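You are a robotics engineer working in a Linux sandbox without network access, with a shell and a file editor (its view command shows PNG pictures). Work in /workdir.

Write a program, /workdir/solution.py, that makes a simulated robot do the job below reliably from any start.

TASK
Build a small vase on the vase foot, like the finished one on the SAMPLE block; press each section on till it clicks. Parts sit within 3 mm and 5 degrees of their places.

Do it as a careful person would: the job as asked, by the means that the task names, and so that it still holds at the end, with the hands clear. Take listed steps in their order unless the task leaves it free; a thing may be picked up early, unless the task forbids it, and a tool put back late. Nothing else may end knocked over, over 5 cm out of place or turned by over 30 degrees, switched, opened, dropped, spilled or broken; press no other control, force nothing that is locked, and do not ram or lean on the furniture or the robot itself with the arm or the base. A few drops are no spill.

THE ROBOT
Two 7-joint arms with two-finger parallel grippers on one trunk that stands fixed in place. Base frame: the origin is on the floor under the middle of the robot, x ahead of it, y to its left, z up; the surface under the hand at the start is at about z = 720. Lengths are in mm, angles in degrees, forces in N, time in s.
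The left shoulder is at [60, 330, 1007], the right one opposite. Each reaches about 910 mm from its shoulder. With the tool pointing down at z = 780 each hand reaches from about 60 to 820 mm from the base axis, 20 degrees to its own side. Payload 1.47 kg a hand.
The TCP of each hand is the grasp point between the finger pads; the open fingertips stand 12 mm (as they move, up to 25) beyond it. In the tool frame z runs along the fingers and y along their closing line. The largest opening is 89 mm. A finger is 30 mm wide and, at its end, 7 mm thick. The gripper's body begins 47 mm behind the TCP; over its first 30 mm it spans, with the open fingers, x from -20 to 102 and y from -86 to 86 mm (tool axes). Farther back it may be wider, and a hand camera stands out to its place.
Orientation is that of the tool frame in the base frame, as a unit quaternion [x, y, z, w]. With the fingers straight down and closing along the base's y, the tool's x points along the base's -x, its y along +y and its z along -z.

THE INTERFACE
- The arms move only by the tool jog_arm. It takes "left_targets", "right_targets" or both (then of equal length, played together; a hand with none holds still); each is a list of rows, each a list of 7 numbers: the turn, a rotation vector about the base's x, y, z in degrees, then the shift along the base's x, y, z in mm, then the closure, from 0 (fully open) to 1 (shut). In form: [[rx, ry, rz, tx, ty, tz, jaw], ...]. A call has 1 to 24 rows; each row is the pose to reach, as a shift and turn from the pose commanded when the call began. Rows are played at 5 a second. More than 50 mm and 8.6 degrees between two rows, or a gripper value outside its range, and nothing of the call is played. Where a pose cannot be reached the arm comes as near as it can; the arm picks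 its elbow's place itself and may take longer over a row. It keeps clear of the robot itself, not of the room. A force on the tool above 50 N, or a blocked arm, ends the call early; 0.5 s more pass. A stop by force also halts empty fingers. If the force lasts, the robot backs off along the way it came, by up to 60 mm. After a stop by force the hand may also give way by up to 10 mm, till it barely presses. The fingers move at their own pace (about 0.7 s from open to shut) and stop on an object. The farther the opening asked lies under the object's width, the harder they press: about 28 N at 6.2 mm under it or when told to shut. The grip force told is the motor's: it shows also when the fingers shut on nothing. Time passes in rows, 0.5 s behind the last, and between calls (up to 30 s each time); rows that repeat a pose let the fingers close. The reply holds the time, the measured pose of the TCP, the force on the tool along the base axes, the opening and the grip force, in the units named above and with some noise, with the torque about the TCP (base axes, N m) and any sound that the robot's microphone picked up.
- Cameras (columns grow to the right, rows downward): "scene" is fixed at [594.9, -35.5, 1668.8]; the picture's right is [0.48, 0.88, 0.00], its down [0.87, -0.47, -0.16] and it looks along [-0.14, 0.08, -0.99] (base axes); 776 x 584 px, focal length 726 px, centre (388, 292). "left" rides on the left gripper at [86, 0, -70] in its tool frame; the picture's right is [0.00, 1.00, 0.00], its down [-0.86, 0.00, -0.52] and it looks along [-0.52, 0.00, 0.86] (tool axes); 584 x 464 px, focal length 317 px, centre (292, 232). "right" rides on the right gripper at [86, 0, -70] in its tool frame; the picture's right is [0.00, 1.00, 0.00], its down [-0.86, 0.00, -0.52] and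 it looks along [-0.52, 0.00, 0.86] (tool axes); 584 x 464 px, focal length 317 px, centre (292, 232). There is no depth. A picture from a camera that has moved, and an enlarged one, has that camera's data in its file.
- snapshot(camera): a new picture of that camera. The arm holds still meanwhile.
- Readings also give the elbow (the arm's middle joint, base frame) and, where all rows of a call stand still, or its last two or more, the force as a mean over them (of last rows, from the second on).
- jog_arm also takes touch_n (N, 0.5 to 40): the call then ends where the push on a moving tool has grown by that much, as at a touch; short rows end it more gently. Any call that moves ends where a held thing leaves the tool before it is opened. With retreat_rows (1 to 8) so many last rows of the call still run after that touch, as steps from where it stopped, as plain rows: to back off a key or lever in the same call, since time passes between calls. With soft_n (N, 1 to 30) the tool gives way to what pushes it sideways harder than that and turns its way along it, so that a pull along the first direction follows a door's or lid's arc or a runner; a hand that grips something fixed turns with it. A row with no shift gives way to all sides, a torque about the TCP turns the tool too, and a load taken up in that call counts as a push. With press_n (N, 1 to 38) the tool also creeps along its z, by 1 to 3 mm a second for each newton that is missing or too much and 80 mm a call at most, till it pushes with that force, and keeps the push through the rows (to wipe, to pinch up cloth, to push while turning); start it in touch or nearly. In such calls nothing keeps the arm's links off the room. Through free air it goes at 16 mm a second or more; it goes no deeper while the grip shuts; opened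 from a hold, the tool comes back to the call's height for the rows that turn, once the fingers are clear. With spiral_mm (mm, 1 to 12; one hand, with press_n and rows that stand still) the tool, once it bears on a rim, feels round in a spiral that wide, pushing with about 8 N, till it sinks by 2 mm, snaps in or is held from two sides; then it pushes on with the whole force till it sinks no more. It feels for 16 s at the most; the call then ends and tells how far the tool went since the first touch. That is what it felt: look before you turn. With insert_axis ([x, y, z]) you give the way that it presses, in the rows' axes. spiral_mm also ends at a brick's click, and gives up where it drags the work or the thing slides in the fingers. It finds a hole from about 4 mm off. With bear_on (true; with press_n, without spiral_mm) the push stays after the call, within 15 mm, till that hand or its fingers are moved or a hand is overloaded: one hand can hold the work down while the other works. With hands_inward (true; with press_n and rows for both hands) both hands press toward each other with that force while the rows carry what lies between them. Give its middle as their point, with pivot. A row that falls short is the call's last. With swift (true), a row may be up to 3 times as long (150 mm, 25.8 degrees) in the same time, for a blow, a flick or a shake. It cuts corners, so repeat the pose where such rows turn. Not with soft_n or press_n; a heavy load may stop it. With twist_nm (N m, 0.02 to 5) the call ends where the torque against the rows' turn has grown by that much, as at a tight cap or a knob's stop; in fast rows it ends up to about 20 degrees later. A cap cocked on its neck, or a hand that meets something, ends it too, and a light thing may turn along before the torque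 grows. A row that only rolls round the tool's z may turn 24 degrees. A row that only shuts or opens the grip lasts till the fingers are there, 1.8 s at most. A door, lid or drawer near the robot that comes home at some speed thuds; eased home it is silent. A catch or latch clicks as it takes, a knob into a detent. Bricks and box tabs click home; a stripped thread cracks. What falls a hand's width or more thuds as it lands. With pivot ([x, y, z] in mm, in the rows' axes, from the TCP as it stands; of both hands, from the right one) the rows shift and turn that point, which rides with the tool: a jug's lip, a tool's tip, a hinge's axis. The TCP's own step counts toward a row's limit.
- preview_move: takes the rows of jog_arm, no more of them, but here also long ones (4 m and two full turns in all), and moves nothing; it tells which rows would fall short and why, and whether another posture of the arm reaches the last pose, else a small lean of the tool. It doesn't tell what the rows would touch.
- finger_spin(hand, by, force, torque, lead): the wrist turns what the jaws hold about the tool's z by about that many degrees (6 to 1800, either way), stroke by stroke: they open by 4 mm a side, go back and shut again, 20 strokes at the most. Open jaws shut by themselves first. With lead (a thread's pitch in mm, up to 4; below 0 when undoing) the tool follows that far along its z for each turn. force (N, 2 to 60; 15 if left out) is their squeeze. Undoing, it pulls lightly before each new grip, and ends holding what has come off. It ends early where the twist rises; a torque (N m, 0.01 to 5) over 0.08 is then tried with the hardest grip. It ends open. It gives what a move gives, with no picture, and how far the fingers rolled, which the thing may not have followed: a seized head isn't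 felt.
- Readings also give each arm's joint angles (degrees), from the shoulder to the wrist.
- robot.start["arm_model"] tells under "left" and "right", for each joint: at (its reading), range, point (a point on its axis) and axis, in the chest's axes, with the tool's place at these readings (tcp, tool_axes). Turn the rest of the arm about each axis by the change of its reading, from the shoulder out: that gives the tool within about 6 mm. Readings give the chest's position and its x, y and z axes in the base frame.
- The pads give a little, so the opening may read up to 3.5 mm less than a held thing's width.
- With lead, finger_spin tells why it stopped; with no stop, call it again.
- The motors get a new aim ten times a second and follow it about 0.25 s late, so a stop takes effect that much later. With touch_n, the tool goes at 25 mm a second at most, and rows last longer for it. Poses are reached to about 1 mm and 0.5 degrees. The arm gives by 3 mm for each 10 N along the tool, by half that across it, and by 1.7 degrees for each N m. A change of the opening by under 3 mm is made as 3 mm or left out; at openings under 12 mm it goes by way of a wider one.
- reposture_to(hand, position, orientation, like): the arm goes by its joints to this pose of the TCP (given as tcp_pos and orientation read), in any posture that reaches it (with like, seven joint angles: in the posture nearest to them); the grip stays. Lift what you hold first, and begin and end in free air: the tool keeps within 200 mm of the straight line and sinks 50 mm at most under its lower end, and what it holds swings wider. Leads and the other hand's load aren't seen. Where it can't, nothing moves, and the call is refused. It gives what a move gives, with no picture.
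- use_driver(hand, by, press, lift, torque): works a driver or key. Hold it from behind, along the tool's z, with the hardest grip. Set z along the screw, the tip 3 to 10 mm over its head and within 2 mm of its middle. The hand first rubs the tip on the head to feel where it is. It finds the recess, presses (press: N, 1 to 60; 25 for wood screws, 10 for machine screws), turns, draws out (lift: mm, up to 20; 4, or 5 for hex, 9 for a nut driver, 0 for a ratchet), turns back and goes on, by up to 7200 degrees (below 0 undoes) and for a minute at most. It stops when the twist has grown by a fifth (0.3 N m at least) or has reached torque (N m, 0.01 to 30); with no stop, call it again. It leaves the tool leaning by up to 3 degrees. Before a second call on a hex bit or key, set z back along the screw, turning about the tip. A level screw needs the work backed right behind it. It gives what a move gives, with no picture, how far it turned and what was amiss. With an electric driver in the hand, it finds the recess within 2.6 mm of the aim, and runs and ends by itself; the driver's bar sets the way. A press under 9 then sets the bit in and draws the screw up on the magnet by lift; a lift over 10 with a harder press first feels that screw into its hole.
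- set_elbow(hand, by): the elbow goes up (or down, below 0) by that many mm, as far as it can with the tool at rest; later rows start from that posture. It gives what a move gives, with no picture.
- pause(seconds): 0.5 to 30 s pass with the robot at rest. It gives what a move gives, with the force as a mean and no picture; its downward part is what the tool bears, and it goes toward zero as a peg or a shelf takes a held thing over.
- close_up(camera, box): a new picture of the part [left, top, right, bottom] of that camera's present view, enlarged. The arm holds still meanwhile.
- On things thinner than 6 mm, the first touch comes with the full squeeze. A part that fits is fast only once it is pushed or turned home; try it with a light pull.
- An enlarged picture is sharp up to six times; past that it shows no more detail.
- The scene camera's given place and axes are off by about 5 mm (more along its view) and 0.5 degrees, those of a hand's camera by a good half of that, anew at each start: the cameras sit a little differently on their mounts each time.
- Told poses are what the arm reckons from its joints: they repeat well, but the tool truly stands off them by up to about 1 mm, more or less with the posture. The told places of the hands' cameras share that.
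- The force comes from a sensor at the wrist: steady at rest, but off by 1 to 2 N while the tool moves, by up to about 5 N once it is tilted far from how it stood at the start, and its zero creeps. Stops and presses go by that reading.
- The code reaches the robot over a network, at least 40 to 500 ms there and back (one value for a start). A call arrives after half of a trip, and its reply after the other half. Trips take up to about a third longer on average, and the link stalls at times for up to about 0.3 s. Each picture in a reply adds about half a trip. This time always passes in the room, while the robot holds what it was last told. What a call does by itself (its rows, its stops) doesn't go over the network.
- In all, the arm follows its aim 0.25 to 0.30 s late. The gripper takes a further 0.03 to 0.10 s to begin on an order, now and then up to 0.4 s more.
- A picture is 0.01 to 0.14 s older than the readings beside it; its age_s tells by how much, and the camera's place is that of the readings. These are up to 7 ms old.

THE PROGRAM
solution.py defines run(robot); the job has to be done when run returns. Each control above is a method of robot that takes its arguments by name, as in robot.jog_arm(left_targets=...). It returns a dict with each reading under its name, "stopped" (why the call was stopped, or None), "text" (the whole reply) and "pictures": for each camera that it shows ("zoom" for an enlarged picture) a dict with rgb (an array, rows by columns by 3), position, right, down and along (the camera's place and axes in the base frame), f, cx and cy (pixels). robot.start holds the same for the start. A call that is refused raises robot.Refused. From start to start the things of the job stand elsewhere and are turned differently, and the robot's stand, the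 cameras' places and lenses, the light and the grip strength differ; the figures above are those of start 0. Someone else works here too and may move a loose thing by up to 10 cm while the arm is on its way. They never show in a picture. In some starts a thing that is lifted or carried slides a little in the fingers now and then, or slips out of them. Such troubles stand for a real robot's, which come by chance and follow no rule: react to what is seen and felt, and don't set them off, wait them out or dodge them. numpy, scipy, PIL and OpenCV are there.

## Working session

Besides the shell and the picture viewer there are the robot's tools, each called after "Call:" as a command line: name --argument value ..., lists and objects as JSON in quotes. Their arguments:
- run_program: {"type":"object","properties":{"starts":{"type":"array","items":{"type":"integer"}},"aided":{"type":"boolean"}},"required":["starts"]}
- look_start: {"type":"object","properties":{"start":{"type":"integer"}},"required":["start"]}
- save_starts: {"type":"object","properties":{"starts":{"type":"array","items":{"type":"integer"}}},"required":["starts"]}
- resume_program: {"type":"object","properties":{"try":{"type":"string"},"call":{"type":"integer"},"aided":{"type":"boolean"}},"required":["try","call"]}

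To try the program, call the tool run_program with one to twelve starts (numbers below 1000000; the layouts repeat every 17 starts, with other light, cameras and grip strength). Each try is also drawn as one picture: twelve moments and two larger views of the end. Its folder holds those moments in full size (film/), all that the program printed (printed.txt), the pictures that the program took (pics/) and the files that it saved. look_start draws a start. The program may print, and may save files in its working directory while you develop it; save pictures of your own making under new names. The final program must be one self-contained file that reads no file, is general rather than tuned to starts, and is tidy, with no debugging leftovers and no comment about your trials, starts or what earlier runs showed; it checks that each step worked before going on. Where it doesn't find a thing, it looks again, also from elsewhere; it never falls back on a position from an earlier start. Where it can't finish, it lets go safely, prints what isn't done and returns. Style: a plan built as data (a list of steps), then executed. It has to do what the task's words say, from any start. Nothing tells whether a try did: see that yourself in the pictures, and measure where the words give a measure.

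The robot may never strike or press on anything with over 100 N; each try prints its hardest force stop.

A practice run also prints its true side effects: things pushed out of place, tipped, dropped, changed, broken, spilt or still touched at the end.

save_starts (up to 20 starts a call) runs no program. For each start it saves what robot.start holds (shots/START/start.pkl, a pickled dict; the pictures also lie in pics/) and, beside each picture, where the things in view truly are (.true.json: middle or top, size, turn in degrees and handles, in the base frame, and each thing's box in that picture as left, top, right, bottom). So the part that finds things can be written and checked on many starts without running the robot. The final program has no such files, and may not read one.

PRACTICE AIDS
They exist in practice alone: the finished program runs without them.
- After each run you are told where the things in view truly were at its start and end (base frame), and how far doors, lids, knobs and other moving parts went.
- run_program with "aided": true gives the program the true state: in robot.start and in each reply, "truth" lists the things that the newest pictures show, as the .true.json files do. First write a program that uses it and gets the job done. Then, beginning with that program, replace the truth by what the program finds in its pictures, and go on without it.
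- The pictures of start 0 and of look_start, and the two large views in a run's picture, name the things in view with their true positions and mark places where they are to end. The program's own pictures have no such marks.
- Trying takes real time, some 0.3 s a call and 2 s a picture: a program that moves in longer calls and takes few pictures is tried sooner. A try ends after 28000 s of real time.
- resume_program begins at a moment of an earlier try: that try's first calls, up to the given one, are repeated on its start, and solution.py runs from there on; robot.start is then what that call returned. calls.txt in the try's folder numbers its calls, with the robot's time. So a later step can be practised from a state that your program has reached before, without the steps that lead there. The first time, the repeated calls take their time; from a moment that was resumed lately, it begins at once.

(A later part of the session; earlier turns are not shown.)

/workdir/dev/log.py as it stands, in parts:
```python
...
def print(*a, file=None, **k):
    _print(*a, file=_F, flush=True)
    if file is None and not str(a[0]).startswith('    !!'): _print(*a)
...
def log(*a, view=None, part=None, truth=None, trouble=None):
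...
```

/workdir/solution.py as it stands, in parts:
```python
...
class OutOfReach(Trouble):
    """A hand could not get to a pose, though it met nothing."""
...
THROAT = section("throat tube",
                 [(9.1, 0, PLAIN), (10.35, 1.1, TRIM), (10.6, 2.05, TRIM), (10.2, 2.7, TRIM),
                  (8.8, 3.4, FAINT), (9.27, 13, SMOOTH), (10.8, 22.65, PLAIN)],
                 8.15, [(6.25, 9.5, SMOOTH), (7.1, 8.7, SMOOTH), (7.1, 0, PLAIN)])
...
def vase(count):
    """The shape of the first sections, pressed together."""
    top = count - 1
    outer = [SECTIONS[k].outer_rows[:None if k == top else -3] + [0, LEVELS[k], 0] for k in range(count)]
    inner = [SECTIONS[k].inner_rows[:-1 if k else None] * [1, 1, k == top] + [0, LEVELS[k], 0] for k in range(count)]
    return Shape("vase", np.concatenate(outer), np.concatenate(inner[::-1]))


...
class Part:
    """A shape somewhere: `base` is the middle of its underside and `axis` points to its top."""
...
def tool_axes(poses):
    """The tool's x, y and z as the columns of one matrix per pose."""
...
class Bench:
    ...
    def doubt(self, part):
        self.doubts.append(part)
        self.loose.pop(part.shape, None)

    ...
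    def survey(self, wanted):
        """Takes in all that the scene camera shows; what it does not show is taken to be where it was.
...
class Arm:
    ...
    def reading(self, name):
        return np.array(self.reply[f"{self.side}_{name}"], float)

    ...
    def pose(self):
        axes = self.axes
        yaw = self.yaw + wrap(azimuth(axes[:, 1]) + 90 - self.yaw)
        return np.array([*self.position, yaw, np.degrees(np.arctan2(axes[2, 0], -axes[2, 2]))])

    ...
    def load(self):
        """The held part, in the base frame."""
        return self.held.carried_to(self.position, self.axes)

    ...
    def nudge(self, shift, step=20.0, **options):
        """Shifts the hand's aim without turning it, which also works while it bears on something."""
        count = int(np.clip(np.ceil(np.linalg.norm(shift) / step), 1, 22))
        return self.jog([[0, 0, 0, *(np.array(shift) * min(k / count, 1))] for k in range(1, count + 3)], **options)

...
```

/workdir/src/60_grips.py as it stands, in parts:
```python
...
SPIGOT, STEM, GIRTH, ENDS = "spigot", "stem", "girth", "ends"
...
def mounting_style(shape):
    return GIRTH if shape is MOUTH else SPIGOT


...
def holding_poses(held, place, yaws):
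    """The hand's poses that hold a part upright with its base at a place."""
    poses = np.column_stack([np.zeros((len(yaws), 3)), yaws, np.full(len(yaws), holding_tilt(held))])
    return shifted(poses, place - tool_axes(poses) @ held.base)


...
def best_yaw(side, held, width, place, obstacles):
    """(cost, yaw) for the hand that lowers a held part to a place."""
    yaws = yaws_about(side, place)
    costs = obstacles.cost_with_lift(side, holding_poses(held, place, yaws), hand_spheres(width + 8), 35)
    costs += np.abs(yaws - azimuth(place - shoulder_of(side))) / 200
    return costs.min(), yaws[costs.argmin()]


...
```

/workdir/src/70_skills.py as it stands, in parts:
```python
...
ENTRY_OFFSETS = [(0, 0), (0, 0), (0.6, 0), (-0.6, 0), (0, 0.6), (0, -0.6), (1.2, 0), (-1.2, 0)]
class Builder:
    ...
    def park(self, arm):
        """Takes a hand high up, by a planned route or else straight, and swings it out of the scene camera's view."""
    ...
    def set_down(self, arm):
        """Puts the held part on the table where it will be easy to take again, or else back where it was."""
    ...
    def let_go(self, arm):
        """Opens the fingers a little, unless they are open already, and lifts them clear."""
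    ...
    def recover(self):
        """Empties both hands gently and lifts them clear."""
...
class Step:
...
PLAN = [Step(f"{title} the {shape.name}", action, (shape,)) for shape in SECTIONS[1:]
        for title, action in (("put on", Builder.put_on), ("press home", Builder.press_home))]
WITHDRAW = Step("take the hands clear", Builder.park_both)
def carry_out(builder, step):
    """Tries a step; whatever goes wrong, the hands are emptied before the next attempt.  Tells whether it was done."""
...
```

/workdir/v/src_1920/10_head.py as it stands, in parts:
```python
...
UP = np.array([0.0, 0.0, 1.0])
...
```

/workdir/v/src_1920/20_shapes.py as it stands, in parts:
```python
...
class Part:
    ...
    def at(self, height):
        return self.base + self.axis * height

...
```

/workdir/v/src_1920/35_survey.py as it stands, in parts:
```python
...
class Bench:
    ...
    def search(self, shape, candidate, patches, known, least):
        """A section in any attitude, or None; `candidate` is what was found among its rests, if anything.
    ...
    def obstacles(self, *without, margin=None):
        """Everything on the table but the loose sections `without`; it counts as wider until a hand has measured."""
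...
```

View /workdir/runs/048_start145/film.png

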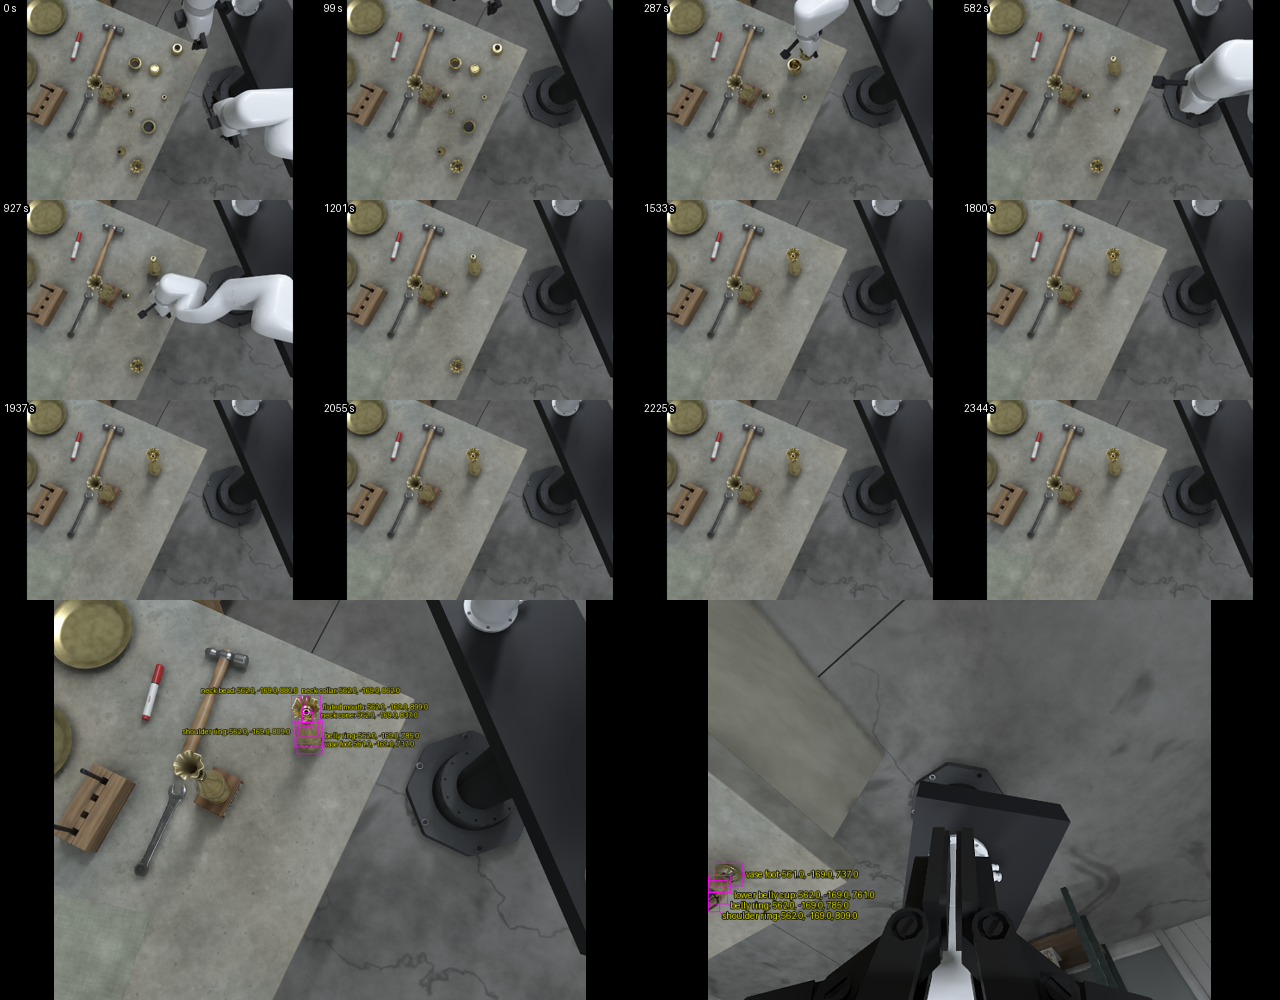

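```bash
cd /workdir && grep -vE '  press|   found|    rival|    stack' runs/048_start145/log.txt | cut -c1-330 | awk '/1155s c133\] choose/{f=1} f' | head -75; grep -v '^\s*log(' src/25_motion.py | sed -n 1,250p
```

```text
[1155s c133] choose 27.33 ('right', ([694.28, -91.44, 747.12, 171.14,   0.  ])) 12.11 ('right', 'girth', ([703.16, -90.4 , 747.83, -23.86,  56.  ]), None, None)
[1155s c133] viewpoints throat tube 56.0 [-32.  14.  40.   0.   0.] 0.0 {56: 2.3}
[1177s c135] elbow 21.86 [671. -76. 823. -24.  56.] [ 40.  38. -10. 102. -84.  39. 128.]
[1177s c136] sight throat tube [734.32 -98.92 730.34] [ 0.36 -1.29  1.26] 0.48 [] cover 0.88 #23
[1180s c137] elbow 24.45 [704. -92. 782. -25.  56.] [ 37.  46. -11.  94. -85.  36. 129.]
[1180s c138] sight throat tube [734.21 -99.38 729.69] [-0.51 -0.3   0.62] 0.48 [] cover 0.87 #24
[1180s c138] both [704.01 -94.47 732.44] [-0.09 -0.33 -0.  ] [-0.99  0.16  0.06] 0.3 0.5 edges 276.8
[1185s c140] down [ 0.45 -0.16  0.01] [-1.3 -0.5  0.4] None
[1188s c141] grip 22.0 21.6 [ 0.35 -0.06  0.01] [-1.3 -0.5  0.3] 27.4
    !! c142 jog_arm None stopped in row 5 (right hand): the held thing left the tool; the commanded pose is now the measured one
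put on the throat tube: the right hand stopped short: stopped in row 5 (right hand): the held thing left the tool; the commanded pose is now the measured one
[1190s c142] ===== put on the throat tube 1
[1190s c142] recover 0.0 [703.4 -92.4 801.4] [ 731.71 -105.24  782.71]
[1201s c152]    search throat tube [((0.52), ([ 703., -108.,  730.]), 86), ((0.43), ([ 703., -108.,  730.]), 86)]
[1201s c152] survey [] {'fluted mouth': (([765., 201., 734.]), 0), 'throat tube': (([ 723., -106.,  730.]), 86)} [ 561.98 -168.43  720.  ]
[1201s c152] choose inf None 14.98 ('right', 'girth', ([ 715.02, -106.63,  750.31,  154.6 ,  -30.  ]), None, None)
[1201s c152] viewpoints throat tube -30.0 [-15. -32.  40.   0.   0.] 0.0 {-30: 3.9}
[1228s c154] elbow 14.28 [ 701. -112.  825.  154.  -30.] [ 18.  39.   6.  92. -46.  37. -97.]
[1228s c155] sight throat tube [ 736.88 -105.36  730.94] [-1.21 -0.28  1.86] 0.47 [] cover 0.89 #25
[1230s c156] elbow 11.86 [ 715. -108.  786.  155.  -30.] [ 19.  46.   5.  88. -48.  35. -95.]
[1230s c157] sight throat tube [ 737.07 -105.53  730.16] [-1.76  0.56  1.09] 0.46 [] cover 0.88 #26
[1230s c157] both [ 707.29 -108.24  731.83] [-0.11 -0.05 -0.12] [-1.   -0.08  0.06] 0.34 0.48 edges 342.92
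[1235s c159] down [ 0.21  0.1  -0.3 ] [-1.  -0.5  0.1] None
[1238s c160] grip 20.8 21.6 [ 0.11 -0.1   0.4 ] [-1.  -0.8  0. ] 27.6
[1240s c161] set down [594.07  -9.33 752.7  -43.54 -28.  ]
    !! c163 jog_arm None stopped in row 9 (right hand): the held thing left the tool; the commanded pose is now the measured one
put on the throat tube: the right hand stopped short: stopped in row 9 (right hand): the held thing left the tool; the commanded pose is now the measured one
[1249s c163] ===== put on the throat tube 2
[1249s c163] recover 0.0 [593.6 -12.2 783.8] [578.06   1.1  761.26]
[1261s c173]    search throat tube [((0.56), ([546., -43., 730.]), 86), ((0.46), ([546., -43., 730.]), 86)]
[1261s c173] survey [] {'fluted mouth': (([765., 201., 733.]), 0), 'throat tube': (([565., -40., 730.]), 86)} [ 562.07 -168.43  720.  ]
[1261s c173] choose 3.88 ('left', ([ 541.51,  -47.57,  747.12, -162.67,    0.  ])) 1.38 None
[1261s c173] viewpoints throat tube 0.0 [57. 18. 17.  0.  0.] 0.0 {0: 2.3}
[1283s c175] elbow 16.6 [ 558.  -16.  821. -163.   -0.] [  28.   36.    8.   92.   -6.   53. -124.]
[1283s c176] sight throat tube [578.75 -35.9  728.27] [-1.1  -0.29 -0.81] 0.46 [] cover 0.86 #27
[1285s c177] elbow 20.17 [ 540.  -48.  781. -163.    0.] [  31.   40.    8.   92.   -7.   48. -120.]
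[1285s c178] sight throat tube [578.97 -36.35 728.61] [ 0.66 -0.41 -0.47] 0.45 [] cover 0.88 #28
[1285s c178] both [549.93 -45.5  730.66] [ 0.12 -0.15  0.07] [-0.95 -0.3   0.06] 0.25 0.47 edges 324.07
[1291s c180] down [-0.41 -0.44  0.21] [-0.1 -0.9 -0.1] None
[1293s c181] grip 15.2 16.3 [-0.41 -0.44  0.31] [ 0.  -0.6  0. ] 24.7
[1295s c182] yaw -104.79 [ 566.24 -152.98  946.82 -104.79   86.79]
[1295s c182] viewpoints neck bead 86.79 [95. 55. 10.  0.  0.] 0.0 {60: 9.0, 87: 7.5}
[1300s c183] elbow 60.4 [ 661.  -97.  957. -104.   87.] [  -2.   68.   40.   58.   55.   70. -114.]
[1300s c184] load [-1.75 -0.28  2.27] [-0.    0.   -0.03] 0.34 [(0.55), (0.55)] 15.2 #29
[1300s c185] sight neck bead [ 561.93 -170.03  719.88] [-0.14 -1.6  -0.12] 0.46 [] cover 0.8 #30
[1304s c186] elbow 95.03 [ 566. -154.  949. -105.   85.] [  -4.   54.   43.   84.   64.   58. -125.]
[1306s c187] raised 26.85 [ 566. -153.  949. -105.   85.] [  16.   47.   13.   83.   85.   73. -128.]
[1306s c188] load [-0.08  0.05  0.43] [-0.   -0.   -0.01] 0.51 [(0.52), (0.52)] 15.2 #31
[1306s c189] sight neck bead [ 561.93 -169.73  720.18] [-0.08  0.22  0.18] 0.34 [] cover 0.86 #32
[1306s c189] both [ 561.93 -169.82  893.14] [-0.08  0.09 -0.03] [ 0. -0.  1.] 0.45 0.45 edges 154.14
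[1309s c190] over [-0.23 -0.15  0.31] [-0.5 -1.3 -0.1] [  15.6   47.7   13.5   82.7   84.5   72.9 -129. ]
[1311s c191] entered 0.82 [-0.13 -0.25 -3.39] [-0.1  0.7  1.2] True None
[1314s c192] entered 0.82 [-0.23 -0.45 -3.49] [0.  0.7 1.5] True None
[1316s c193] yaw 15.21 [ 545.66 -174.55  949.45   15.21   84.71]
[1316s c193] viewpoints neck bead 84.71 [14.  4. 40.  0.  0.] 0.0 {85: 8.8, 60: 10.9}
    !! c195 OOR 5.0, 6.1, 23.4, 96.3, -66.6, -87.4] left_elbow: [207.9, 73.1, 1033.2] left hand out of reach, approached as far as the arm can: row 4 (row 4: the arm is stretched; short by 19.0 mm and 3.0 degrees) right_tcp_pos: [120.0, -640.5, 1100.3] right_orientation: [0.7 [611.7, -128.5, 1001.5] [59.0, 75.0, 6.1, 23.4, 96.3,
put on the throat tube: the left hand stopped short: out of reach
[1324s c195] ===== put on the throat tube 3
[1324s c195] recover 15.2 [ 611.7 -128.5 1001.5] [ 621.25 -127.07  955.09]
[1326s c196] set down [612.21 -20.45 751.37 -32.38   0.  ]
    !! c197 OOR  49.6, 27.4, 119.3, -67.3, -145.3] left_elbow: [290.1, 148.9, 1063.0] left hand out of reach, approached as far as the arm can: row 9 (row 9: the arm is stretched; short by 9.0 mm and 3.0 degrees) right_tcp_pos: [120.4, -640.2, 1100.2] right_orientation: [0.77 [612.3, -58.0, 861.1] [30.3, 72.4, 49.6, 27.4, 119.3,
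put on the throat tube: the left hand stopped short: out of reach
[1330s c197] ===== put on the throat tube 4
[1330s c197] recover 15.2 [612.3 -58.  861.1] [584.81 -48.43 823.68]
[1332s c198] set down [612.21 -20.45 751.37 -32.38   0.  ]
    !! c199 OOR  53.5, 25.5, 116.0, -69.7, -146.0] left_elbow: [286.9, 147.0, 1065.9] left hand out of reach, approached as far as the arm can: row 1 (row 1: the arm is stretched; short by 19.0 mm and 6.0 degrees) right_tcp_pos: [120.2, -640.4, 1100.3] right_orientation: [0.7 [610.5, -56.9, 876.1] [30.5, 72.4, 53.5, 25.5, 116.0,
put on the throat tube: the left hand stopped short: out of reach
[1334s c199] ===== put on the throat tube 5
[1334s c199] recover 15.2 [610.5 -56.9 876.1] [583.09 -47.34 838.63]
[1336s c200] set down [615.96   0.06 751.37  12.62   0.  ]
    !! c201 OOR , 74.2, 30.9, 95.8, -75.0, -141.8] left_elbow: [293.2, 158.0, 1074.0] left hand out of reach, approached as far as the arm can: row 1 (row 1: the arm is stretched; short by 20.0 mm and 7.0 degrees) right_tcp_pos: [120.2, -640.4, 1100.3] right_orientation: [0.7 [608.9, -56.2, 890.1] [26.3, 73.9, 74.2, 30.9, 95.8, 
put on the throat tube: the left hand stopped short: out of reach
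[1338s c201] ===== put on the throat tube 6
[1338s c201] recover 15.2 [608.9 -56.2 890.1] [581.67 -46.59 852.51]
    !! c202 OOR , 77.8, 30.4, 92.8, -76.8, -142.2] left_elbow: [292.0, 157.9, 1077.0] left hand out of reach, approached as far as the arm can: row 3 (row 3: the arm is stretched; short by 6.0 mm and 0.0 degrees) right_tcp_pos: [120.2, -640.4, 1100.3] right_orientation: [0.77 [607.3, -55.0, 899.5] [26.3, 74.0, 77.8, 30.4, 92.8, 
# ---------------------------------------------------------------------------
# Reach, clearance and routes
# ---------------------------------------------------------------------------

SIDES = {"left": 1.0, "right": -1.0}
MAX_OPENING = 88.9
PAD_HALF_WIDTH = 16.0
UPPER_ARM, FOREARM, FOREARM_CRANK = 297.7, 351.2, np.radians(12.75)
WRIST_OFFSET, TOOL_LENGTH = 76.0, 246.8
CLUTTER_TOP, TRAVEL_HEIGHT, HIGH_UP = TABLE_Z + 32.0, 52.0, 1100.0
MAP_CORNER, MAP_CELL, MAP_CELLS = np.array([-200.0, -900.0]), 3.0, (500, 600)


def shoulder_of(side):
    return np.array([60.0, 330.0 * SIDES[side], 1007.0])


def parking_pose(side):
    return np.array([120.0, 640.0 * SIDES[side], HIGH_UP, 79.0 * SIDES[side], 0.0])


def raised_pose(side, place):
    """An easy pose high above the table, on the way from the shoulder to a place."""
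    yaw = SIDES[side] * np.clip(SIDES[side] * azimuth(place - shoulder_of(side)), -50, 79)
    return np.array([*(shoulder_of(side) + 440 * heading(yaw))[:2], HIGH_UP, yaw, 0.0])


def tool_axes(poses):
    """The tool's x, y and z as the columns of one matrix per pose."""
    out = heading(poses[..., 3])
    tilt = np.radians(poses[..., 4])[..., None]
    x = out * np.cos(tilt) + UP * np.sin(tilt)
    z = out * np.sin(tilt) - UP * np.cos(tilt)
    return np.stack([x, np.cross(z, x), z], -1)


def shifted(poses, by):
    out = np.array(poses, float)
    out[..., :3] += by
    return out


def finger_tip(opening):
    """How far the fingertips stand beyond the TCP; the linkage swings them out as they close."""
    return np.sqrt(55.0 ** 2 - (opening / 2 - 9.0) ** 2) - 29.74


def posture(side, poses):
    """The elbow-up posture at each pose: (strain, points along the links).

    The strain is 0 for an easy pose and passes 1 where a joint nears a limit, the wrist would flip or the
    hand would meet the robot.
    """
    shoulder, axes = shoulder_of(side), tool_axes(poses)
    x, z = axes[..., 0], axes[..., 2]
    back = poses[:, :3] - TOOL_LENGTH * z
    outward = heading(azimuth(poses[:, :3] - shoulder))
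    offset = unit(np.cross(z, np.cross(UP, outward)))
    for _ in range(6):
        wrist = back - WRIST_OFFSET * offset
        span = np.linalg.norm(wrist - shoulder, axis=1, keepdims=True)
        line = (wrist - shoulder) / span
        normal = unit(np.cross(UP, line))
        along = np.clip((UPPER_ARM ** 2 - FOREARM ** 2 + span ** 2) / (2 * span), -UPPER_ARM, UPPER_ARM)
        elbow = shoulder + line * along + np.cross(line, normal) * np.sqrt(UPPER_ARM ** 2 - along ** 2)
        bone = unit(wrist - elbow)
        forearm = bone * np.cos(FOREARM_CRANK) + np.cross(normal, bone) * np.sin(FOREARM_CRANK)
        offset = unit(forearm - z * np.sum(forearm * z, 1, keepdims=True))
    bend = angle_between(forearm, z)
    twist = angle_between(unit(np.cross(forearm, z)), normal)
    turn = poses[:, 3] - azimuth(outward)
    roll = np.degrees(np.arctan2(np.sum(np.cross(x, offset) * z, 1), np.sum(x * offset, 1)))
    roll = turn + wrap(roll - turn)
    beside = apart(wrist, shoulder)
    from_other = apart(np.stack([back, poses[:, :3]]), shoulder * [1, -1, 1]).min(0)
    strain = np.max([(span[:, 0] - 590) / 50, (260 - beside) / 90, (35 - bend) / 23, (bend - 120) / 30,
                     (twist - 55) / 85, (np.abs(roll) - 80) / 125, (290 - from_other) / 80, (110 - back[:, 0]) / 70,
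                     np.zeros(len(poses))], 0)
    steps = np.linspace(0, 1, 8)[None, :, None]
    links = np.concatenate([back[:, None] + (wrist - back)[:, None] * steps[:, 3::3],
                            wrist[:, None] + (elbow - wrist)[:, None] * steps], 1)
    return strain, links


def hand_spheres(opening):
    """Rows of (x, y, z, radius) in the tool frame that enclose the hand, with room to spare."""
    tip, half = finger_tip(opening), opening / 2
    knuckle = np.interp(opening, [0, 27, 58, 89], [52, 65, 77, 86])
    knuckle_z = np.interp(opening, [0, 27, 58, 89], [-39, -44, -53, -66])
    rows = []
    for s in (-1, 1):
        rows += [(x, s * (half + 3.5), tip - z, 4.5) for x in (-12.5, -6, 0, 6, 12.5) for z in (4, 12, 22, 33)]
        rows += [(x, s * (half + 9), tip - z, 6) for x in (-5, 5) for z in (14, 24, 34)]
        rows += [(0, s * (half + 10), tip - 44, 17), (0, s * (knuckle - 8), knuckle_z, 17),
                 (0, s * (half + knuckle) / 2, (tip - 44 + knuckle_z) / 2, 17)]
    rows += [(x, y, -60, 20) for x in (-8, 18) for y in (-38, -13, 13, 38)]
    rows += [(x, y, z, 32) for x in (-7, 11) for y in (-26, 0, 26) for z in (-90, -125)]
    rows += [(-43, y, z, 22) for y in (-7, 7) for z in (-92, -108)]
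    rows += [(93, 0, -81, 26), (70, 0, -98, 14), (52, 0, -110, 14)]
    rows += [(0, 0, z, 56) for z in (-165, -205, -250)]
    return np.array(rows, float)


def map_cells(points):
    cells = np.clip(np.round((points[..., :2] - MAP_CORNER) / MAP_CELL), 0, np.array(MAP_CELLS) - 1).astype(int)
    return cells[..., 0], cells[..., 1]


@dataclass
class Obstacles:
    """What a hand has to mind."""
    columns: np.ndarray    # upright cylinders, as rows of (x, y, radius, top)
    clutter: np.ndarray    # per cell of the table, the distance to low clutter
    places: np.ndarray     # where parts have stood, which is surely on the table
    snags: list            # hand poses that have been tried in vain

    @cached_property
    def overhang(self):
        """Per cell: how far beyond the table's edge it may lie."""
        unknown = np.ones(MAP_CELLS, np.uint8)
        cv2.fillConvexPoly(unknown, cv2.convexHull(np.stack(map_cells(self.places)[::-1], 1).astype(np.int32)), 0)
        return np.maximum(cv2.distanceTransform(unknown, cv2.DIST_L2, 5) * MAP_CELL - 15, 0)

    @cached_property
    def hazard(self):
        """Per cell: how bad it is to carry a part there, where it might land on something or miss the table."""
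        taken = np.zeros(MAP_CELLS, np.uint8)
        for column in self.columns:
            cv2.circle(taken, [int(k) for k in map_cells(column)[::-1]], round((column[2] + 25) / MAP_CELL), 1, -1)
        return 4 * ((taken > 0) | (self.clutter < 25) | (self.overhang > 0)) + np.minimum(self.overhang / 5, 8)

    def room(self, places, tall_margin=0.0):
        """How far each place lies from the nearest thing; tall things count as that much nearer."""
        return np.min([self.clutter[map_cells(places)]] + [
            apart(places, column) - column[2] - tall_margin * (column[3] > TABLE_Z + 70) for column in self.columns], 0)

    def snagged(self, poses):
        """What it costs each pose to be like those that have been tried in vain."""
        return sum(3 * np.cos(np.radians(poses[:, 3] - snag[3])) ** 2 * np.exp(-np.abs(poses[:, 4] - snag[4]) / 60)
                   * (apart(poses, snag) < 20) for snag in self.snags)

    def check(self, side, poses, spheres):
        """Per pose of a hand made of these spheres: (strain, least gap to anything, height over the table).

        The clutter is known less surely than the columns, so it narrows a gap but never quite shuts it.
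        """
        strain, links = posture(side, poses)
        centres = poses[:, None, :3] + np.einsum("nij,kj->nki", tool_axes(poses), spheres[:, :3])
        centres = np.concatenate([centres, links], 1)
        radii = np.concatenate([spheres[:, 3], np.full(links.shape[1], 70.0)])

        def gap_to(aside, top):
            above = centres[..., 2] - top
            distance = np.where((aside > 0) & (above > 0), np.hypot(aside, above), np.maximum(aside, above))
            return (distance - radii).min(1)

        gap = 5 * np.logaddexp(0, np.clip(gap_to(self.clutter[map_cells(centres)], CLUTTER_TOP), -20, 60) / 5) - 3
        for x, y, radius, top in self.columns:
            gap = np.minimum(gap, gap_to(np.hypot(centres[..., 0] - x, centres[..., 1] - y) - radius, top))
        return strain, gap, (centres[..., 2] - radii).min(1) - TABLE_Z

    def cost(self, side, poses, spheres):
        """How awkward each pose is; infinite where it is out of reach or uses up all the room to spare."""
        strain, gap, height = self.check(side, poses, spheres)
        crowding = (np.clip(25 - gap, 0, 25) / 12) ** 2 + np.interp(gap, [-4.5, 0, 3], [20, 5, 0])
        return np.where((strain < 1) & (gap > -4.5) & (height > -2), 3 * strain ** 2 + strain + crowding, np.inf)

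    def cost_with_lift(self, side, poses, spheres, lift):
        """The cost of each pose or of the one `lift` above it, whichever is higher."""
        return self.cost(side, np.vstack([poses, shifted(poses, UP * lift)]), spheres).reshape(2, -1).max(0)


def between(start, goal, step, turn):
    """Poses from after `start` to `goal`, no more than `step` and `turn` apart."""
    change = goal - start
    count = max(np.linalg.norm(change[:3]) / step, np.linalg.norm(change[3:]) / turn, 1)
    return start + change * np.linspace(0, 1, int(np.ceil(count)) + 1)[1:, None]


def way_points(side, start, goal, count, rng):
    """Poses scattered about the arc around the shoulder from start to goal, and above and behind both ends."""
    shoulder, ends = shoulder_of(side), np.array([start, goal])
    bearings = azimuth(ends[:, :3] - shoulder)
    polar = np.column_stack([apart(ends, shoulder), bearings, ends[:, 2], ends[:, 3] - bearings, ends[:, 4]])
    share = np.clip(rng.uniform(-0.25, 1.25, (count, 1)), 0, 1)
    share = np.where(rng.random((count, 1)) < 0.3, rng.random((count, 5)), share)
    points = polar[0] + share * (polar[1] - polar[0])
    points += rng.random((count, 1)) ** 2 * rng.normal([-50, 0, 0, 0, 0], [120, 12, 0, 50, 20], (count, 5))
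    kind = rng.integers(3, size=count)
    points[:, 2] = np.where(kind, ends[:, 2].min(), points[:, 2]) + rng.exponential(np.array([25, 20, 120])[kind])
    points = np.minimum(points, [polar[:, 0].max() + 60, np.inf, HIGH_UP, np.inf, np.inf])
    places = shoulder[:2] + points[:, :1] * heading(points[:, 1])[:, :2]
    near_ends = [shifted(end, way * length) for end in ends for way in (UP, -tool_axes(end)[:, 2])
                 for length in (15, 30, 60, 100, 160, 230)]
    return np.vstack([near_ends, np.column_stack([places, points[:, 2], points[:, 3] + points[:, 1], points[:, 4]])])


def cheapest_chain(nodes, neighbours, leg_cost, leg_is_clear):
    """The nodes along the cheapest clear way from the first to the last, going from neighbour to neighbour, or None."""
    distances = np.linalg.norm(nodes[:, None] - nodes, axis=2)
    near = (distances > 0) & (distances <= np.sort(distances, 1)[:, [min(neighbours, len(nodes) - 1)]])
    a, b = np.nonzero(near | near.T)
    graph, checked = csr_matrix((leg_cost(nodes[a], nodes[b]), (a, b)), near.shape), set()
    while True:
        previous, chain = dijkstra(graph, indices=0, return_predecessors=True)[1], [len(nodes) - 1]
        while chain[0] > 0:
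            chain.insert(0, previous[chain[0]])
        legs = set(zip(chain, chain[1:])) - checked
        if chain[0] < 0 or not legs:
            return None if chain[0] < 0 else nodes[chain]
        checked |= legs
        for a, b in legs:
            if not leg_is_clear(nodes[a], nodes[b]):
                graph[a, b] = graph[b, a] = np.inf


def find_route(side, start, goal, spheres, obstacles, laden, rng):
    """A chain of straight moves from start to goal that is in reach and clear, or None.

    A laden hand keeps low and over the bare table where it can.
    """
    ends = np.array([start, goal])
    end_strain, end_gap, end_height = obstacles.check(side, ends, spheres)

    def clear(poses):
        strain, gap, height = obstacles.check(side, poses, spheres)
        from_ends = np.linalg.norm(poses[:, None] - ends, axis=2)
        return ((strain <= max(1.0, end_strain.max() + 0.05))
                & (gap >= np.minimum(15.0, (end_gap - 1.5 + 0.1 * np.maximum(from_ends - 30, 0)).min(1)))
                & (height >= np.minimum(TRAVEL_HEIGHT - 4, (end_height - 2.5 + 0.25 * from_ends).min(1))))

    def leg_is_clear(one, other):
        return clear(between(one, other, 10, 4)).all()

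    def leg_cost(one, other):
        passed = np.linspace(one, other, 9)
        risk = np.maximum(passed[..., 2] - ends[:, 2].min(), 0) / 60 + obstacles.hazard[map_cells(passed)]
        return 10 + np.linalg.norm(other - one, axis=1) + laden * apart(one, other) * risk.mean(0)

    if not (laden and apart(start, goal) > 120) and leg_is_clear(start, goal):
        return goal[None]
    for count in (300, 1000):
        nodes = way_points(side, start, goal, 2 * count, rng)
        chain = cheapest_chain(np.vstack([start, nodes[clear(nodes)][:count], goal]), 16, leg_cost, leg_is_clear)
        if chain is not None:
            return cheapest_chain(chain, len(chain), leg_cost, leg_is_clear)[1:]
    return None
```

```bash
cd /workdir && grep -vE '  press|   found|    rival|    stack' runs/048_start145/log.txt | cut -c1-150 | awk '/1338s c201\] =====/{f=1} f' | head -70; grep -n -B3 -A32 'def slide_on' src/70_skills.py
```

```text
[1338s c201] ===== put on the throat tube 6
[1338s c201] recover 15.2 [608.9 -56.2 890.1] [581.67 -46.59 852.51]
    !! c202 OOR , 77.8, 30.4, 92.8, -76.8, -142.2] left_elbow: [292.0, 157.9, 1077.0] left hand out of reach, approached as far as the arm can: row 3 
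[1340s c202] set down [615.96   0.06 751.37  12.62   0.  ]
    !! c203 OOR , 77.7, 28.9, 92.9, -77.2, -142.6] left_elbow: [291.1, 154.9, 1075.9] left hand out of reach, approached as far as the arm can: row 1 
put on the throat tube: the left hand stopped short: out of reach
[1343s c203] ===== put on the throat tube 7
[1343s c203] recover 15.2 [606.7 -53.6 898.8] [579.15 -44.12 861.41]
    !! c204 OOR , 80.0, 30.2, 91.0, -78.2, -142.1] left_elbow: [292.0, 158.9, 1080.0] left hand out of reach, approached as far as the arm can: row 3 
[1344s c204] set down [615.96   0.06 751.37  12.62   0.  ]
    !! c205 OOR , 80.1, 27.5, 90.9, -78.5, -143.5] left_elbow: [289.0, 153.0, 1077.9] left hand out of reach, approached as far as the arm can: row 1 
put on the throat tube: the left hand stopped short: out of reach
[1347s c205] RESULT False
[1347s c205] ===== press home the throat tube 0
    !! c206 OOR  52.7, 63.1, 154.7, -94.6, -161.0] left_elbow: [233.9, 265.8, 1240.1] left hand out of reach, approached as far as the arm can: row 16
[1351s c209] REFUSED
[1361s c216]    search throat tube []
[1361s c216] survey ['throat tube'] {'fluted mouth': (([765., 201., 734.]), 0)} [ 562.06 -168.89  720.  ]
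[1361s c216] viewpoints throat tube 0.0 [-57. -18.  10.   0.   0.] 27.0 {0: 1.2}
[1393s c218] elbow 0.64 [ 505. -187.  964.   18.    0.] [ 16.  -0.   2. 118.   0.  62.  -0.]
[1393s c219] on vase throat tube 0.24 0.23 20.74 [ 4.47 10.29  0.3 ] #33
[1396s c220] elbow 3.47 [ 623.  -68. 1080.   25.   25.] [20.  9.  6. 96. -1. 50.  1.]
[1396s c220] lookout right [ 621.91  -67.98 1080.     25.     25.  ]
[1396s c221]    search throat tube []
[1399s c222] elbow 15.92 [ 478. -294. 1079.    5.   25.] [ 11. -31.  -5. 136.  -4.  50.   3.]
[1399s c222] lookout right [ 478.4  -293.39 1080.      5.     25.  ]
[1399s c227]    search throat tube [((0.23), ([ 725., -670.,  737.]), 49)]
    !! c230 jog_arm thud, thud None
    !! c231 OOR  70.6, 27.7, 116.6, -90.1, -163.2] left_elbow: [293.0, 230.1, 1163.0] left hand out of reach, approached as far as the arm can: row 11
press home the throat tube: the left hand stopped short: out of reach
[1445s c231] ===== press home the throat tube 1
[1445s c231] recover 88.7 [ 600.9   92.9 1080. ] [ 572.67  104.44 1043.71]
    !! c232 OOR  83.9, 31.5, 105.2, -92.7, -160.2] left_elbow: [295.0, 240.0, 1165.9] left hand out of reach, approached as far as the arm can: row 2 
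    !! c233 OOR  83.9, 30.4, 105.0, -93.0, -160.7] left_elbow: [293.1, 237.0, 1168.1] left hand out of reach, approached as far as the arm can: row 2 
    !! c234 OOR  83.9, 30.3, 105.0, -93.2, -160.7] left_elbow: [292.1, 238.0, 1168.8] left hand out of reach, approached as far as the arm can: row 1 
press home the throat tube: the left hand stopped short: out of reach
[1449s c234] ===== press home the throat tube 2
    !! c235 OOR  85.4, 28.8, 103.2, -94.1, -161.3] left_elbow: [291.0, 233.9, 1168.9] left hand out of reach, approached as far as the arm can: row 1 
    !! c236 OOR  86.3, 31.6, 103.3, -93.9, -159.9] left_elbow: [292.1, 241.1, 1171.0] left hand out of reach, approached as far as the arm can: row 1 
press home the throat tube: the left hand stopped short: out of reach
[1451s c236] ===== press home the throat tube 3
    !! c237 OOR  86.4, 31.2, 103.3, -94.1, -160.1] left_elbow: [289.9, 239.9, 1173.0] left hand out of reach, approached as far as the arm can: row 1 
    !! c238 OOR  86.4, 29.1, 102.7, -94.7, -161.1] left_elbow: [288.1, 236.0, 1173.0] left hand out of reach, approached as far as the arm can: row 1 
press home the throat tube: the left hand stopped short: out of reach
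[1454s c238] ===== press home the throat tube 4
    !! c239 OOR  86.4, 28.2, 102.5, -95.0, -161.6] left_elbow: [286.9, 234.0, 1174.0] left hand out of reach, approached as far as the arm can: row 1 
    !! c240 OOR  86.2, 32.0, 104.1, -94.1, -159.7] left_elbow: [288.2, 243.0, 1176.9] left hand out of reach, approached as far as the arm can: row 1 
press home the throat tube: the left hand stopped short: out of reach
[1456s c240] ===== press home the throat tube 5
    !! c241 OOR  86.3, 31.3, 104.0, -94.4, -160.1] left_elbow: [287.1, 242.0, 1178.0] left hand out of reach, approached as far as the arm can: row 1 
    !! c242 OOR  84.6, 25.6, 103.6, -95.4, -163.0] left_elbow: [282.1, 229.1, 1177.1] left hand out of reach, approached as far as the arm can: row 2 
press home the throat tube: the left hand stopped short: out of reach
[1458s c242] ===== press home the throat tube 6
    !! c243 OOR  85.2, 26.1, 103.2, -95.6, -162.6] left_elbow: [280.8, 230.1, 1179.1] left hand out of reach, approached as far as the arm can: row 1 
    !! c244 OOR  85.0, 24.5, 102.8, -95.9, -163.4] left_elbow: [280.1, 226.0, 1178.9] left hand out of reach, approached as far as the arm can: row 1 
press home the throat tube: the left hand stopped short: out of reach
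[1460s c244] ===== press home the throat tube 7
    !! c245 OOR  85.1, 25.4, 103.1, -95.8, -162.9] left_elbow: [280.0, 229.0, 1180.9] left hand out of reach, approached as far as the arm can: row 1 
    !! c246 OOR  84.7, 24.7, 103.3, -95.9, -163.3] left_elbow: [278.1, 227.0, 1181.1] left hand out of reach, approached as far as the arm can: row 1 
press home the throat tube: the left hand stopped short: out of reach
[1462s c246] RESULT False
[1462s c246] ===== put on the fluted mouth 0
[1470s c252] survey [] {'fluted mouth': (([765., 201., 734.]), 0)} [ 562.04 -168.97  720.  ]
[1470s c252] choose 145.75 ('left', ([763.13, 200.96, 754.71, -10.4 ,  12.  ])) 143.25 None
[1470s c252] choose 145.75 ('left', ([763.13, 200.96, 754.71, -10.4 ,  12.  ])) 143.25 None
[1470s c252] viewpoints fluted mouth 12.0 [-59.  11.  10.   0.   0.] 26.0 {12: 0.5}
[1480s c254] elbow 2.92 [704. 212. 796. -10.  12.] [ 9. 40.  1. 94. -1. 35.  1.]
[1480s c255] sight fluted mouth [765.04 201.56 717.19] [ 0.3   0.9  -2.81] 0.63 [] cover 0.87 #34
[1482s c256] elbow 3.26 [764. 202. 786. -11.  12.] [ 9. 52.  1. 73. -1. 43.  0.]
[1482s c257] sight fluted mouth [765.15 200.95 717.7 ] [-0.07 -0.6  -2.3 ] 0.62 [] cover 0.89 #35
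383-            raise Trouble(f"no hand can get a grip on the {shape.name}")
384-        return best[1]
385-
386:    def slide_on(self, arm):
387-        """Lowers the held section until its socket is over the vase's spigot.
388-
389-        One that is held by its rim can swing between the fingers, so it is pushed less, and looked at afterwards.
390-        """
391-        bench, shape = self.bench, arm.held.shape
392-        seat, can_swing = bench.stack.at(bench.stack.shape.seat), mounting_style(shape) == GIRTH
393-
394-        def pose_over(stack, rise=12.0):
395-            return holding_poses(arm.held, stack.top + UP * rise, [yaw])[0]
396-
397-        for toward, sideways in ENTRY_OFFSETS:
398-            yaw = best_yaw(arm.side, arm.held, arm.opening, seat, bench.obstacles())[1]
399-            log("yaw", yaw, pose_over(bench.stack))
400-            stack = self.approach(arm, bench.stack, pose_over)
401-            self.go(arm, shifted(pose_over(stack, 2.5), toward * heading(yaw) + sideways * heading(yaw + 90)), 8.0)
402-            log("over", arm.position - pose_over(stack, 2.5)[:3], arm.force, arm.reading("joint angles"))
403-            arm.free_force = arm.force
404-            for touch in (3.5,) if can_swing else (3.5, 6.0):
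405-                touched = not arm.nudge(-UP * 15, 0.6, touch_n=touch)
406-                log("entered", stack.top[2] - arm.load.base[2], arm.position - pose_over(stack, 2.5)[:3], arm.force - arm.free_force, touched, arm.reply.get("heard"))
407-                if can_swing and arm.grips:
408-                    self.check_load(arm)
409-                    log("seen", stack.top - arm.load.base, arm.load.lean)
410-                if not touched or not arm.grips:
411-                    raise Trouble(f"the {shape.name} did not come to rest on the vase")
412-                if stack.top[2] - arm.load.base[2] > 3.5 and is_upright(arm.load):
413-                    return
414-            self.go(arm, shifted(arm.pose, UP * 14), 5.0)
415-        raise Trouble(f"the {shape.name} did not slide onto the {head_of(bench.stack).shape.name}")
416-
417-    def plan_press(self):
418-        """The arm that can best press on the vase's top with its fingertips, and its pose over a vase."""
```

```bash
cd /workdir && python3 - <<'E'
import glob,re
n=0;neg=[]
for f in sorted(glob.glob('runs/0[2-4]*_start*/log.txt')):
    if '048_' in f: continue
    for l in open(f):
        m=re.search(r'\] (elbow|raised) [\d.]+ \[(.*?)\] \[(.*?)\]',l)
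        if m:
            j=[float(x) for x in m.group(3).split()]; n+=1
            if j[5]<0: neg.append((f[5:18],m.group(1),m.group(2).split()[3:],j[5]))
print(n,len(neg)); print(neg[:60])
E
grep -l OOR runs/0[2-4]*_start*/log.txt | tr '\n' ' '; grep -c OOR runs/0[2-4]*_start*/log.txt | grep -v ':0' | tr '\n' ' '; echo; grep -h REFUSED runs/0[2-4]*_start*/log.txt | wc -l; grep -n -A22 'def free_spots' src/35_survey.py; awk '/c246\] RESULT/{f=1} f' runs/048_start145/log.txt | head -8 | cut -c1-200; sed -n '205,212p;246,252p' runs/048_start145/calls.txt
```

```text
1333 34
[('033_start86/l', 'elbow', ['66.', '28.'], -2.0), ('033_start94/l', 'elbow', ['11.', '28.'], -3.0), ('033_start94/l', 'elbow', ['-10.', '56.'], -7.0), ('033_start98/l', 'elbow', ['-63.', '28.'], -2.0), ('034_start104/', 'elbow', ['-17.', '50.'], -8.0), ('034_start105/', 'elbow', ['22.', '50.'], -9.0), ('034_start105/', 'raised', ['22.', '50.'], -9.0), ('034_start105/', 'elbow', ['16.', '50.'], -10.0), ('034_start105/', 'raised', ['16.', '50.'], -10.0), ('034_start105/', 'elbow', ['-22.', '44.'], -15.0), ('034_start105/', 'raised', ['-23.', '44.'], -36.0), ('034_start105/', 'elbow', ['-23.', '44.'], -35.0), ('034_start105/', 'raised', ['-23.', '44.'], -41.0), ('034_start105/', 'elbow', ['-100.', '44.'], -66.0), ('034_start105/', 'raised', ['-100.', '44.'], -66.0), ('034_start105/', 'elbow', ['-100.', '44.'], -60.0), ('034_start105/', 'raised', ['-100.', '44.'], -60.0), ('034_start105/', 'elbow', ['-100.', '43.'], -65.0), ('034_start105/', 'raised', ['-100.', '43.'], -65.0), ('034_start105/', 'elbow', ['-100.', '44.'], -59.0), ('034_start105/', 'raised', ['-100.', '44.'], -59.0), ('034_start105/', 'elbow', ['-100.', '43.'], -65.0), ('034_start105/', 'raised', ['-100.', '43.'], -65.0), ('034_start105/',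 'elbow', ['-100.', '44.'], -59.0), ('034_start105/', 'raised', ['-100.', '44.'], -59.0), ('034_start105/', 'elbow', ['-100.', '43.'], -65.0), ('034_start105/', 'raised', ['-100.', '43.'], -65.0), ('034_start105/', 'elbow', ['-100.', '44.'], -59.0), ('034_start105/', 'raised', ['-100.', '44.'], -59.0), ('034_start108/', 'raised', ['-86.', '50.'], -1.0), ('034_start109/', 'elbow', ['-75.', '50.'], -9.0), ('034_start111/', 'elbow', ['11.', '28.'], -2.0), ('034_start113/', 'elbow', ['-86.', '50.'], -9.0), ('034_start115/', 'elbow', ['-63.', '28.'], -2.0)]
runs/048_start145/log.txt runs/048_start145/log.txt:25 
1
261:    def free_spots(self, obstacles, side, near):
262-        """A few roomy spots in easy reach of a hand; they lie between places where parts stood, so on the table."""
263-        places = np.array(self.places)
264-        spots = (0.45 * (places[:, None] + places) + 0.1 * places.mean(0)).reshape(-1, 3) * [1, 1, 0] + TABLE_Z * UP
265-        merit = np.minimum(obstacles.room(spots, 50), 70) - apart(spots, near) / 15
266-        merit -= np.abs(apart(spots, shoulder_of(side)) - 480) / 8
267-        chosen = []
268-        for spot in spots[np.argsort(-merit)]:
269-            if len(chosen) < 3 and all(apart(spot, other) > 40 for other in chosen):
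270-                chosen.append(spot)
271-        return chosen
272-
273-
274-def still_there(camera, part, screen):
275-    """An upright part as the camera shows it now, if that is about where it was; else None."""
276-    view = camera.close_up(part.middle, 100 + part.shape.height / 3)
277-    view.screens += [screen] if screen else []
278-    score, found = best_fit(view, [part], 10)
279-    log("   stack", score)
280-    return found if score > UNCHANGED else None
281-
282-
283-def alike(part, other, distance):
[1462s c246] RESULT False
[1462s c246] ===== put on the fluted mouth 0
[1470s c250]    stack 0.75
[1470s c252]    found fluted mouth 1.54 0.0
[1470s c252] survey [] {'fluted mouth': (([765., 201., 734.]), 0)} [ 562.04 -168.97  720.  ]
[1470s c252] choose 145.75 ('left', ([763.13, 200.96, 754.71, -10.4 ,  12.  ])) 143.25 None
[1470s c252] choose 145.75 ('left', ([763.13, 200.96, 754.71, -10.4 ,  12.  ])) 143.25 None
[1470s c252] viewpoints fluted mouth 12.0 [-59.  11.  10.   0.   0.] 26.0 {12: 0.5}
205 391.4 s close_up
206 393.3 s jog_arm
207 395.3 s jog_arm
208 396.9 s jog_arm
209 398.7 s jog_arm
210 404.3 s jog_arm
211 405.8 s jog_arm
212 406.0 s close_up
246 465.6 s jog_arm
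247 468.7 s jog_arm
248 469.0 s close_up
249 469.9 s close_up
250 472.0 s jog_arm
251 472.3 s close_up
252 473.2 s close_up
```

```bash
cd /workdir && python3 - <<'E'
p='src/70_skills.py'; s=open(p).read()
old='''        seat, can_swing = bench.stack.at(bench.stack.shape.seat), mounting_style(shape) == GIRTH

        def pose_over(stack, rise=12.0):
            return holding_poses(arm.held, stack.top + UP * rise, [yaw])[0]

        for toward, sideways in ENTRY_OFFSETS:
            yaw = best_yaw(arm.side, arm.held, arm.opening, seat, bench.obstacles())[1]
            log("yaw", yaw, pose_over(bench.stack))
'''
new='''        seat, can_swing = bench.stack.at(bench.stack.shape.seat), mounting_style(shape) == GIRTH
        yaw = best_yaw(arm.side, arm.held, arm.opening, seat, bench.obstacles())[1]

        def pose_over(stack, rise=12.0):
            return holding_poses(arm.held, stack.top + UP * rise, [yaw])[0]

        log("yaw", yaw, pose_over(bench.stack))
        for toward, sideways in ENTRY_OFFSETS:
'''
assert old in s; s=s.replace(old,new)
open(p,'w').write(s)
E
grep -n -A20 'def recover' src/70_skills.py; grep -n -A16 'def set_down' src/70_skills.py; sed -n '570,578p' runs/048_start145/calls.txt; sed -n 1,134p src/35_survey.py | grep -n -A40 'class Bench'
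```

```text
461:    def recover(self):
462-        """Empties both hands gently and lifts them clear."""
463-        for arm in self.arms.values():
464-            arm.setbacks += not arm.parked
465-            if arm.held:
466-                log("recover", arm.opening, arm.position, arm.load.base)
467-                arm.nudge(UP * 15, 5.0)
468-                if arm.grips:
469-                    self.set_down(arm)
470-                else:
471-                    self.bench.doubt(arm.load)
472-            if arm.low:
473-                self.let_go(arm)
474-
475-    # --- the steps of the plan ---
476-
477-    def put_on(self, shape):
478-        """Sets a section on the spigot of the one before it, unless it lies there already."""
479-        arm = None if self.bench.is_on(shape) else self.take_up(shape)
480-        if arm:
481-            self.slide_on(arm)
306:    def set_down(self, arm):
307-        """Puts the held part on the table where it will be easy to take again, or else back where it was."""
308-        handling = Handling(self.bench, self.handicaps(), self.bench.obstacles())
309-        pose = handling.best_release(arm.side, arm.held, arm.opening, arm.position)[1]
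310-        log("set down", pose)
311-        pose = arm.taken_at if pose is None else pose
312-        self.travel(arm, shifted(pose, UP * 30))
313-        if arm.nudge(-UP * 22, 4.0, touch_n=4):
314-            arm.nudge(-UP * 12, 0.7, touch_n=3)
315-        log("put", arm.position - pose[:3], arm.force, arm.reply["stopped"])
316-        self.bench.loose[arm.held.shape] = arm.load
317-        arm.set_opening(release_opening(arm.held, arm.opening))
318-        self.let_go(arm)
319-
320-    def let_go(self, arm):
321-        """Opens the fingers a little, unless they are open already, and lifts them clear."""
322-        if arm.asked_opening == 0:
570 1311.3 s jog_arm
571 1313.9 s jog_arm
572 1315.5 s jog_arm
573 1322.5 s jog_arm
574 1324.2 s jog_arm
575 1326.1 s jog_arm
576 1329.6 s jog_arm
577 1332.0 s jog_arm
578 1334.3 s jog_arm
116:class Bench:
117-    """What is known of the table: the loose sections, the vase so far, the sample and the clutter."""
118-
119-    def __init__(self, robot):
120-        self.scene = Camera(robot, "scene")
121-        self.built = 1
122-        self.loose, self.stack, self.sample = {}, None, None
123-        self.first_clutter, self.clutter = None, None
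124-        self.places = []    # where parts have stood
125-        self.errors = []    # (place, the scene camera's error there)
126-        self.doubts = []    # parts that were not as they had seemed
127-        self.snags = []     # hand poses that have been tried in vain
128-
129-    def scene_error(self, points):
130-        """What to add to points from the scene camera, going by what the hand cameras found nearby."""
131-        if not self.errors:
132-            return np.zeros(3)
133-        places, errors = np.array(self.errors).transpose(1, 0, 2)
134-        weights = 1 / (apart(points[..., None, :], places) ** 2 + 60.0 ** 2)
```

```bash
cd /workdir && python3 - <<'E'
p='src/70_skills.py'; s=open(p).read()
old=s[s.index('    def recover(self):'):s.index('    # --- the steps of the plan ---')]
new='''    def recover(self):
        """Empties both hands gently and lifts them clear; an arm that cannot reach the table is first unwound."""
        for arm in self.arms.values():
            arm.setbacks += not arm.parked
            if arm.held:
                log("recover", arm.opening, arm.position, arm.load.base)
                arm.nudge(UP * 15, 5.0)
            if arm.grips:
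                try:
                    self.set_down(arm)
                except OutOfReach:
                    self.park(arm)
                    raise
            elif arm.held:
                self.bench.doubt(arm.load)
            if arm.low:
                self.let_go(arm)

'''
open(p,'w').write(s.replace(old,new))
E
cat > dev/x14.py <<'E'

def _run(robot):
    robot.start = dict(robot.start, pictures={c: robot.snapshot(camera=c)['pictures'][c] for c in ('scene', 'left', 'right')})
    b = Builder(robot); bench = b.bench; bench.built = 7
    R, L = b.arms['right'], b.arms['left']
    R.yaw, R.parked = -79, True
    bench.survey(None)
    log('state', bench.stack and bench.stack.base, bench.sample and bench.sample.base, list(s.name for s in bench.loose))
    bench.loose.pop(THROAT, None)
    bench.stack = Part(vase(7), np.array([562.0, -169, 720]))
    bench.places += [np.array([x, y, 735.0]) for x, y in ((560, -169), (635, -223), (667, 65), (433, -228), (811, 123), (562, -35), (716, -25), (719, -97), (765, 201))]
    L.yaw = -20; L.yaw = L.pose[3]; L.asked_opening = 0; L.grip_width = L.opening; L.low = True
    L.held = Part(THROAT, (np.array([621.25, -127.07, 955.09]) - L.position) @ L.axes, tool_axes(np.array([0, 0, 0, 0, 84.7]))[2])
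    L.taken_at = np.array([541.5, -47.6, 747.1, -162.7, 0])
    log('held', L.pose, L.load.base, L.load.lean, L.reading('joint angles'))
    put_on = Builder.put_on; first = [True]
    def failing(b, shape):
        if first[0]: first[0] = False; raise OutOfReach('as it was')
        return put_on(b, shape)
    ok = carry_out(b, Step('put on the throat tube', failing, (THROAT,)))
    for step in PLAN[-3:-2]:
        ok = ok and carry_out(b, step)
    log('RESULT', ok, carry_out(b, WITHDRAW))
E
cat src/*.py dev/log.py dev/x14.py > solution.py; python3 -c "import ast;ast.parse(open('solution.py').read())"
```

```text
(no output)
```

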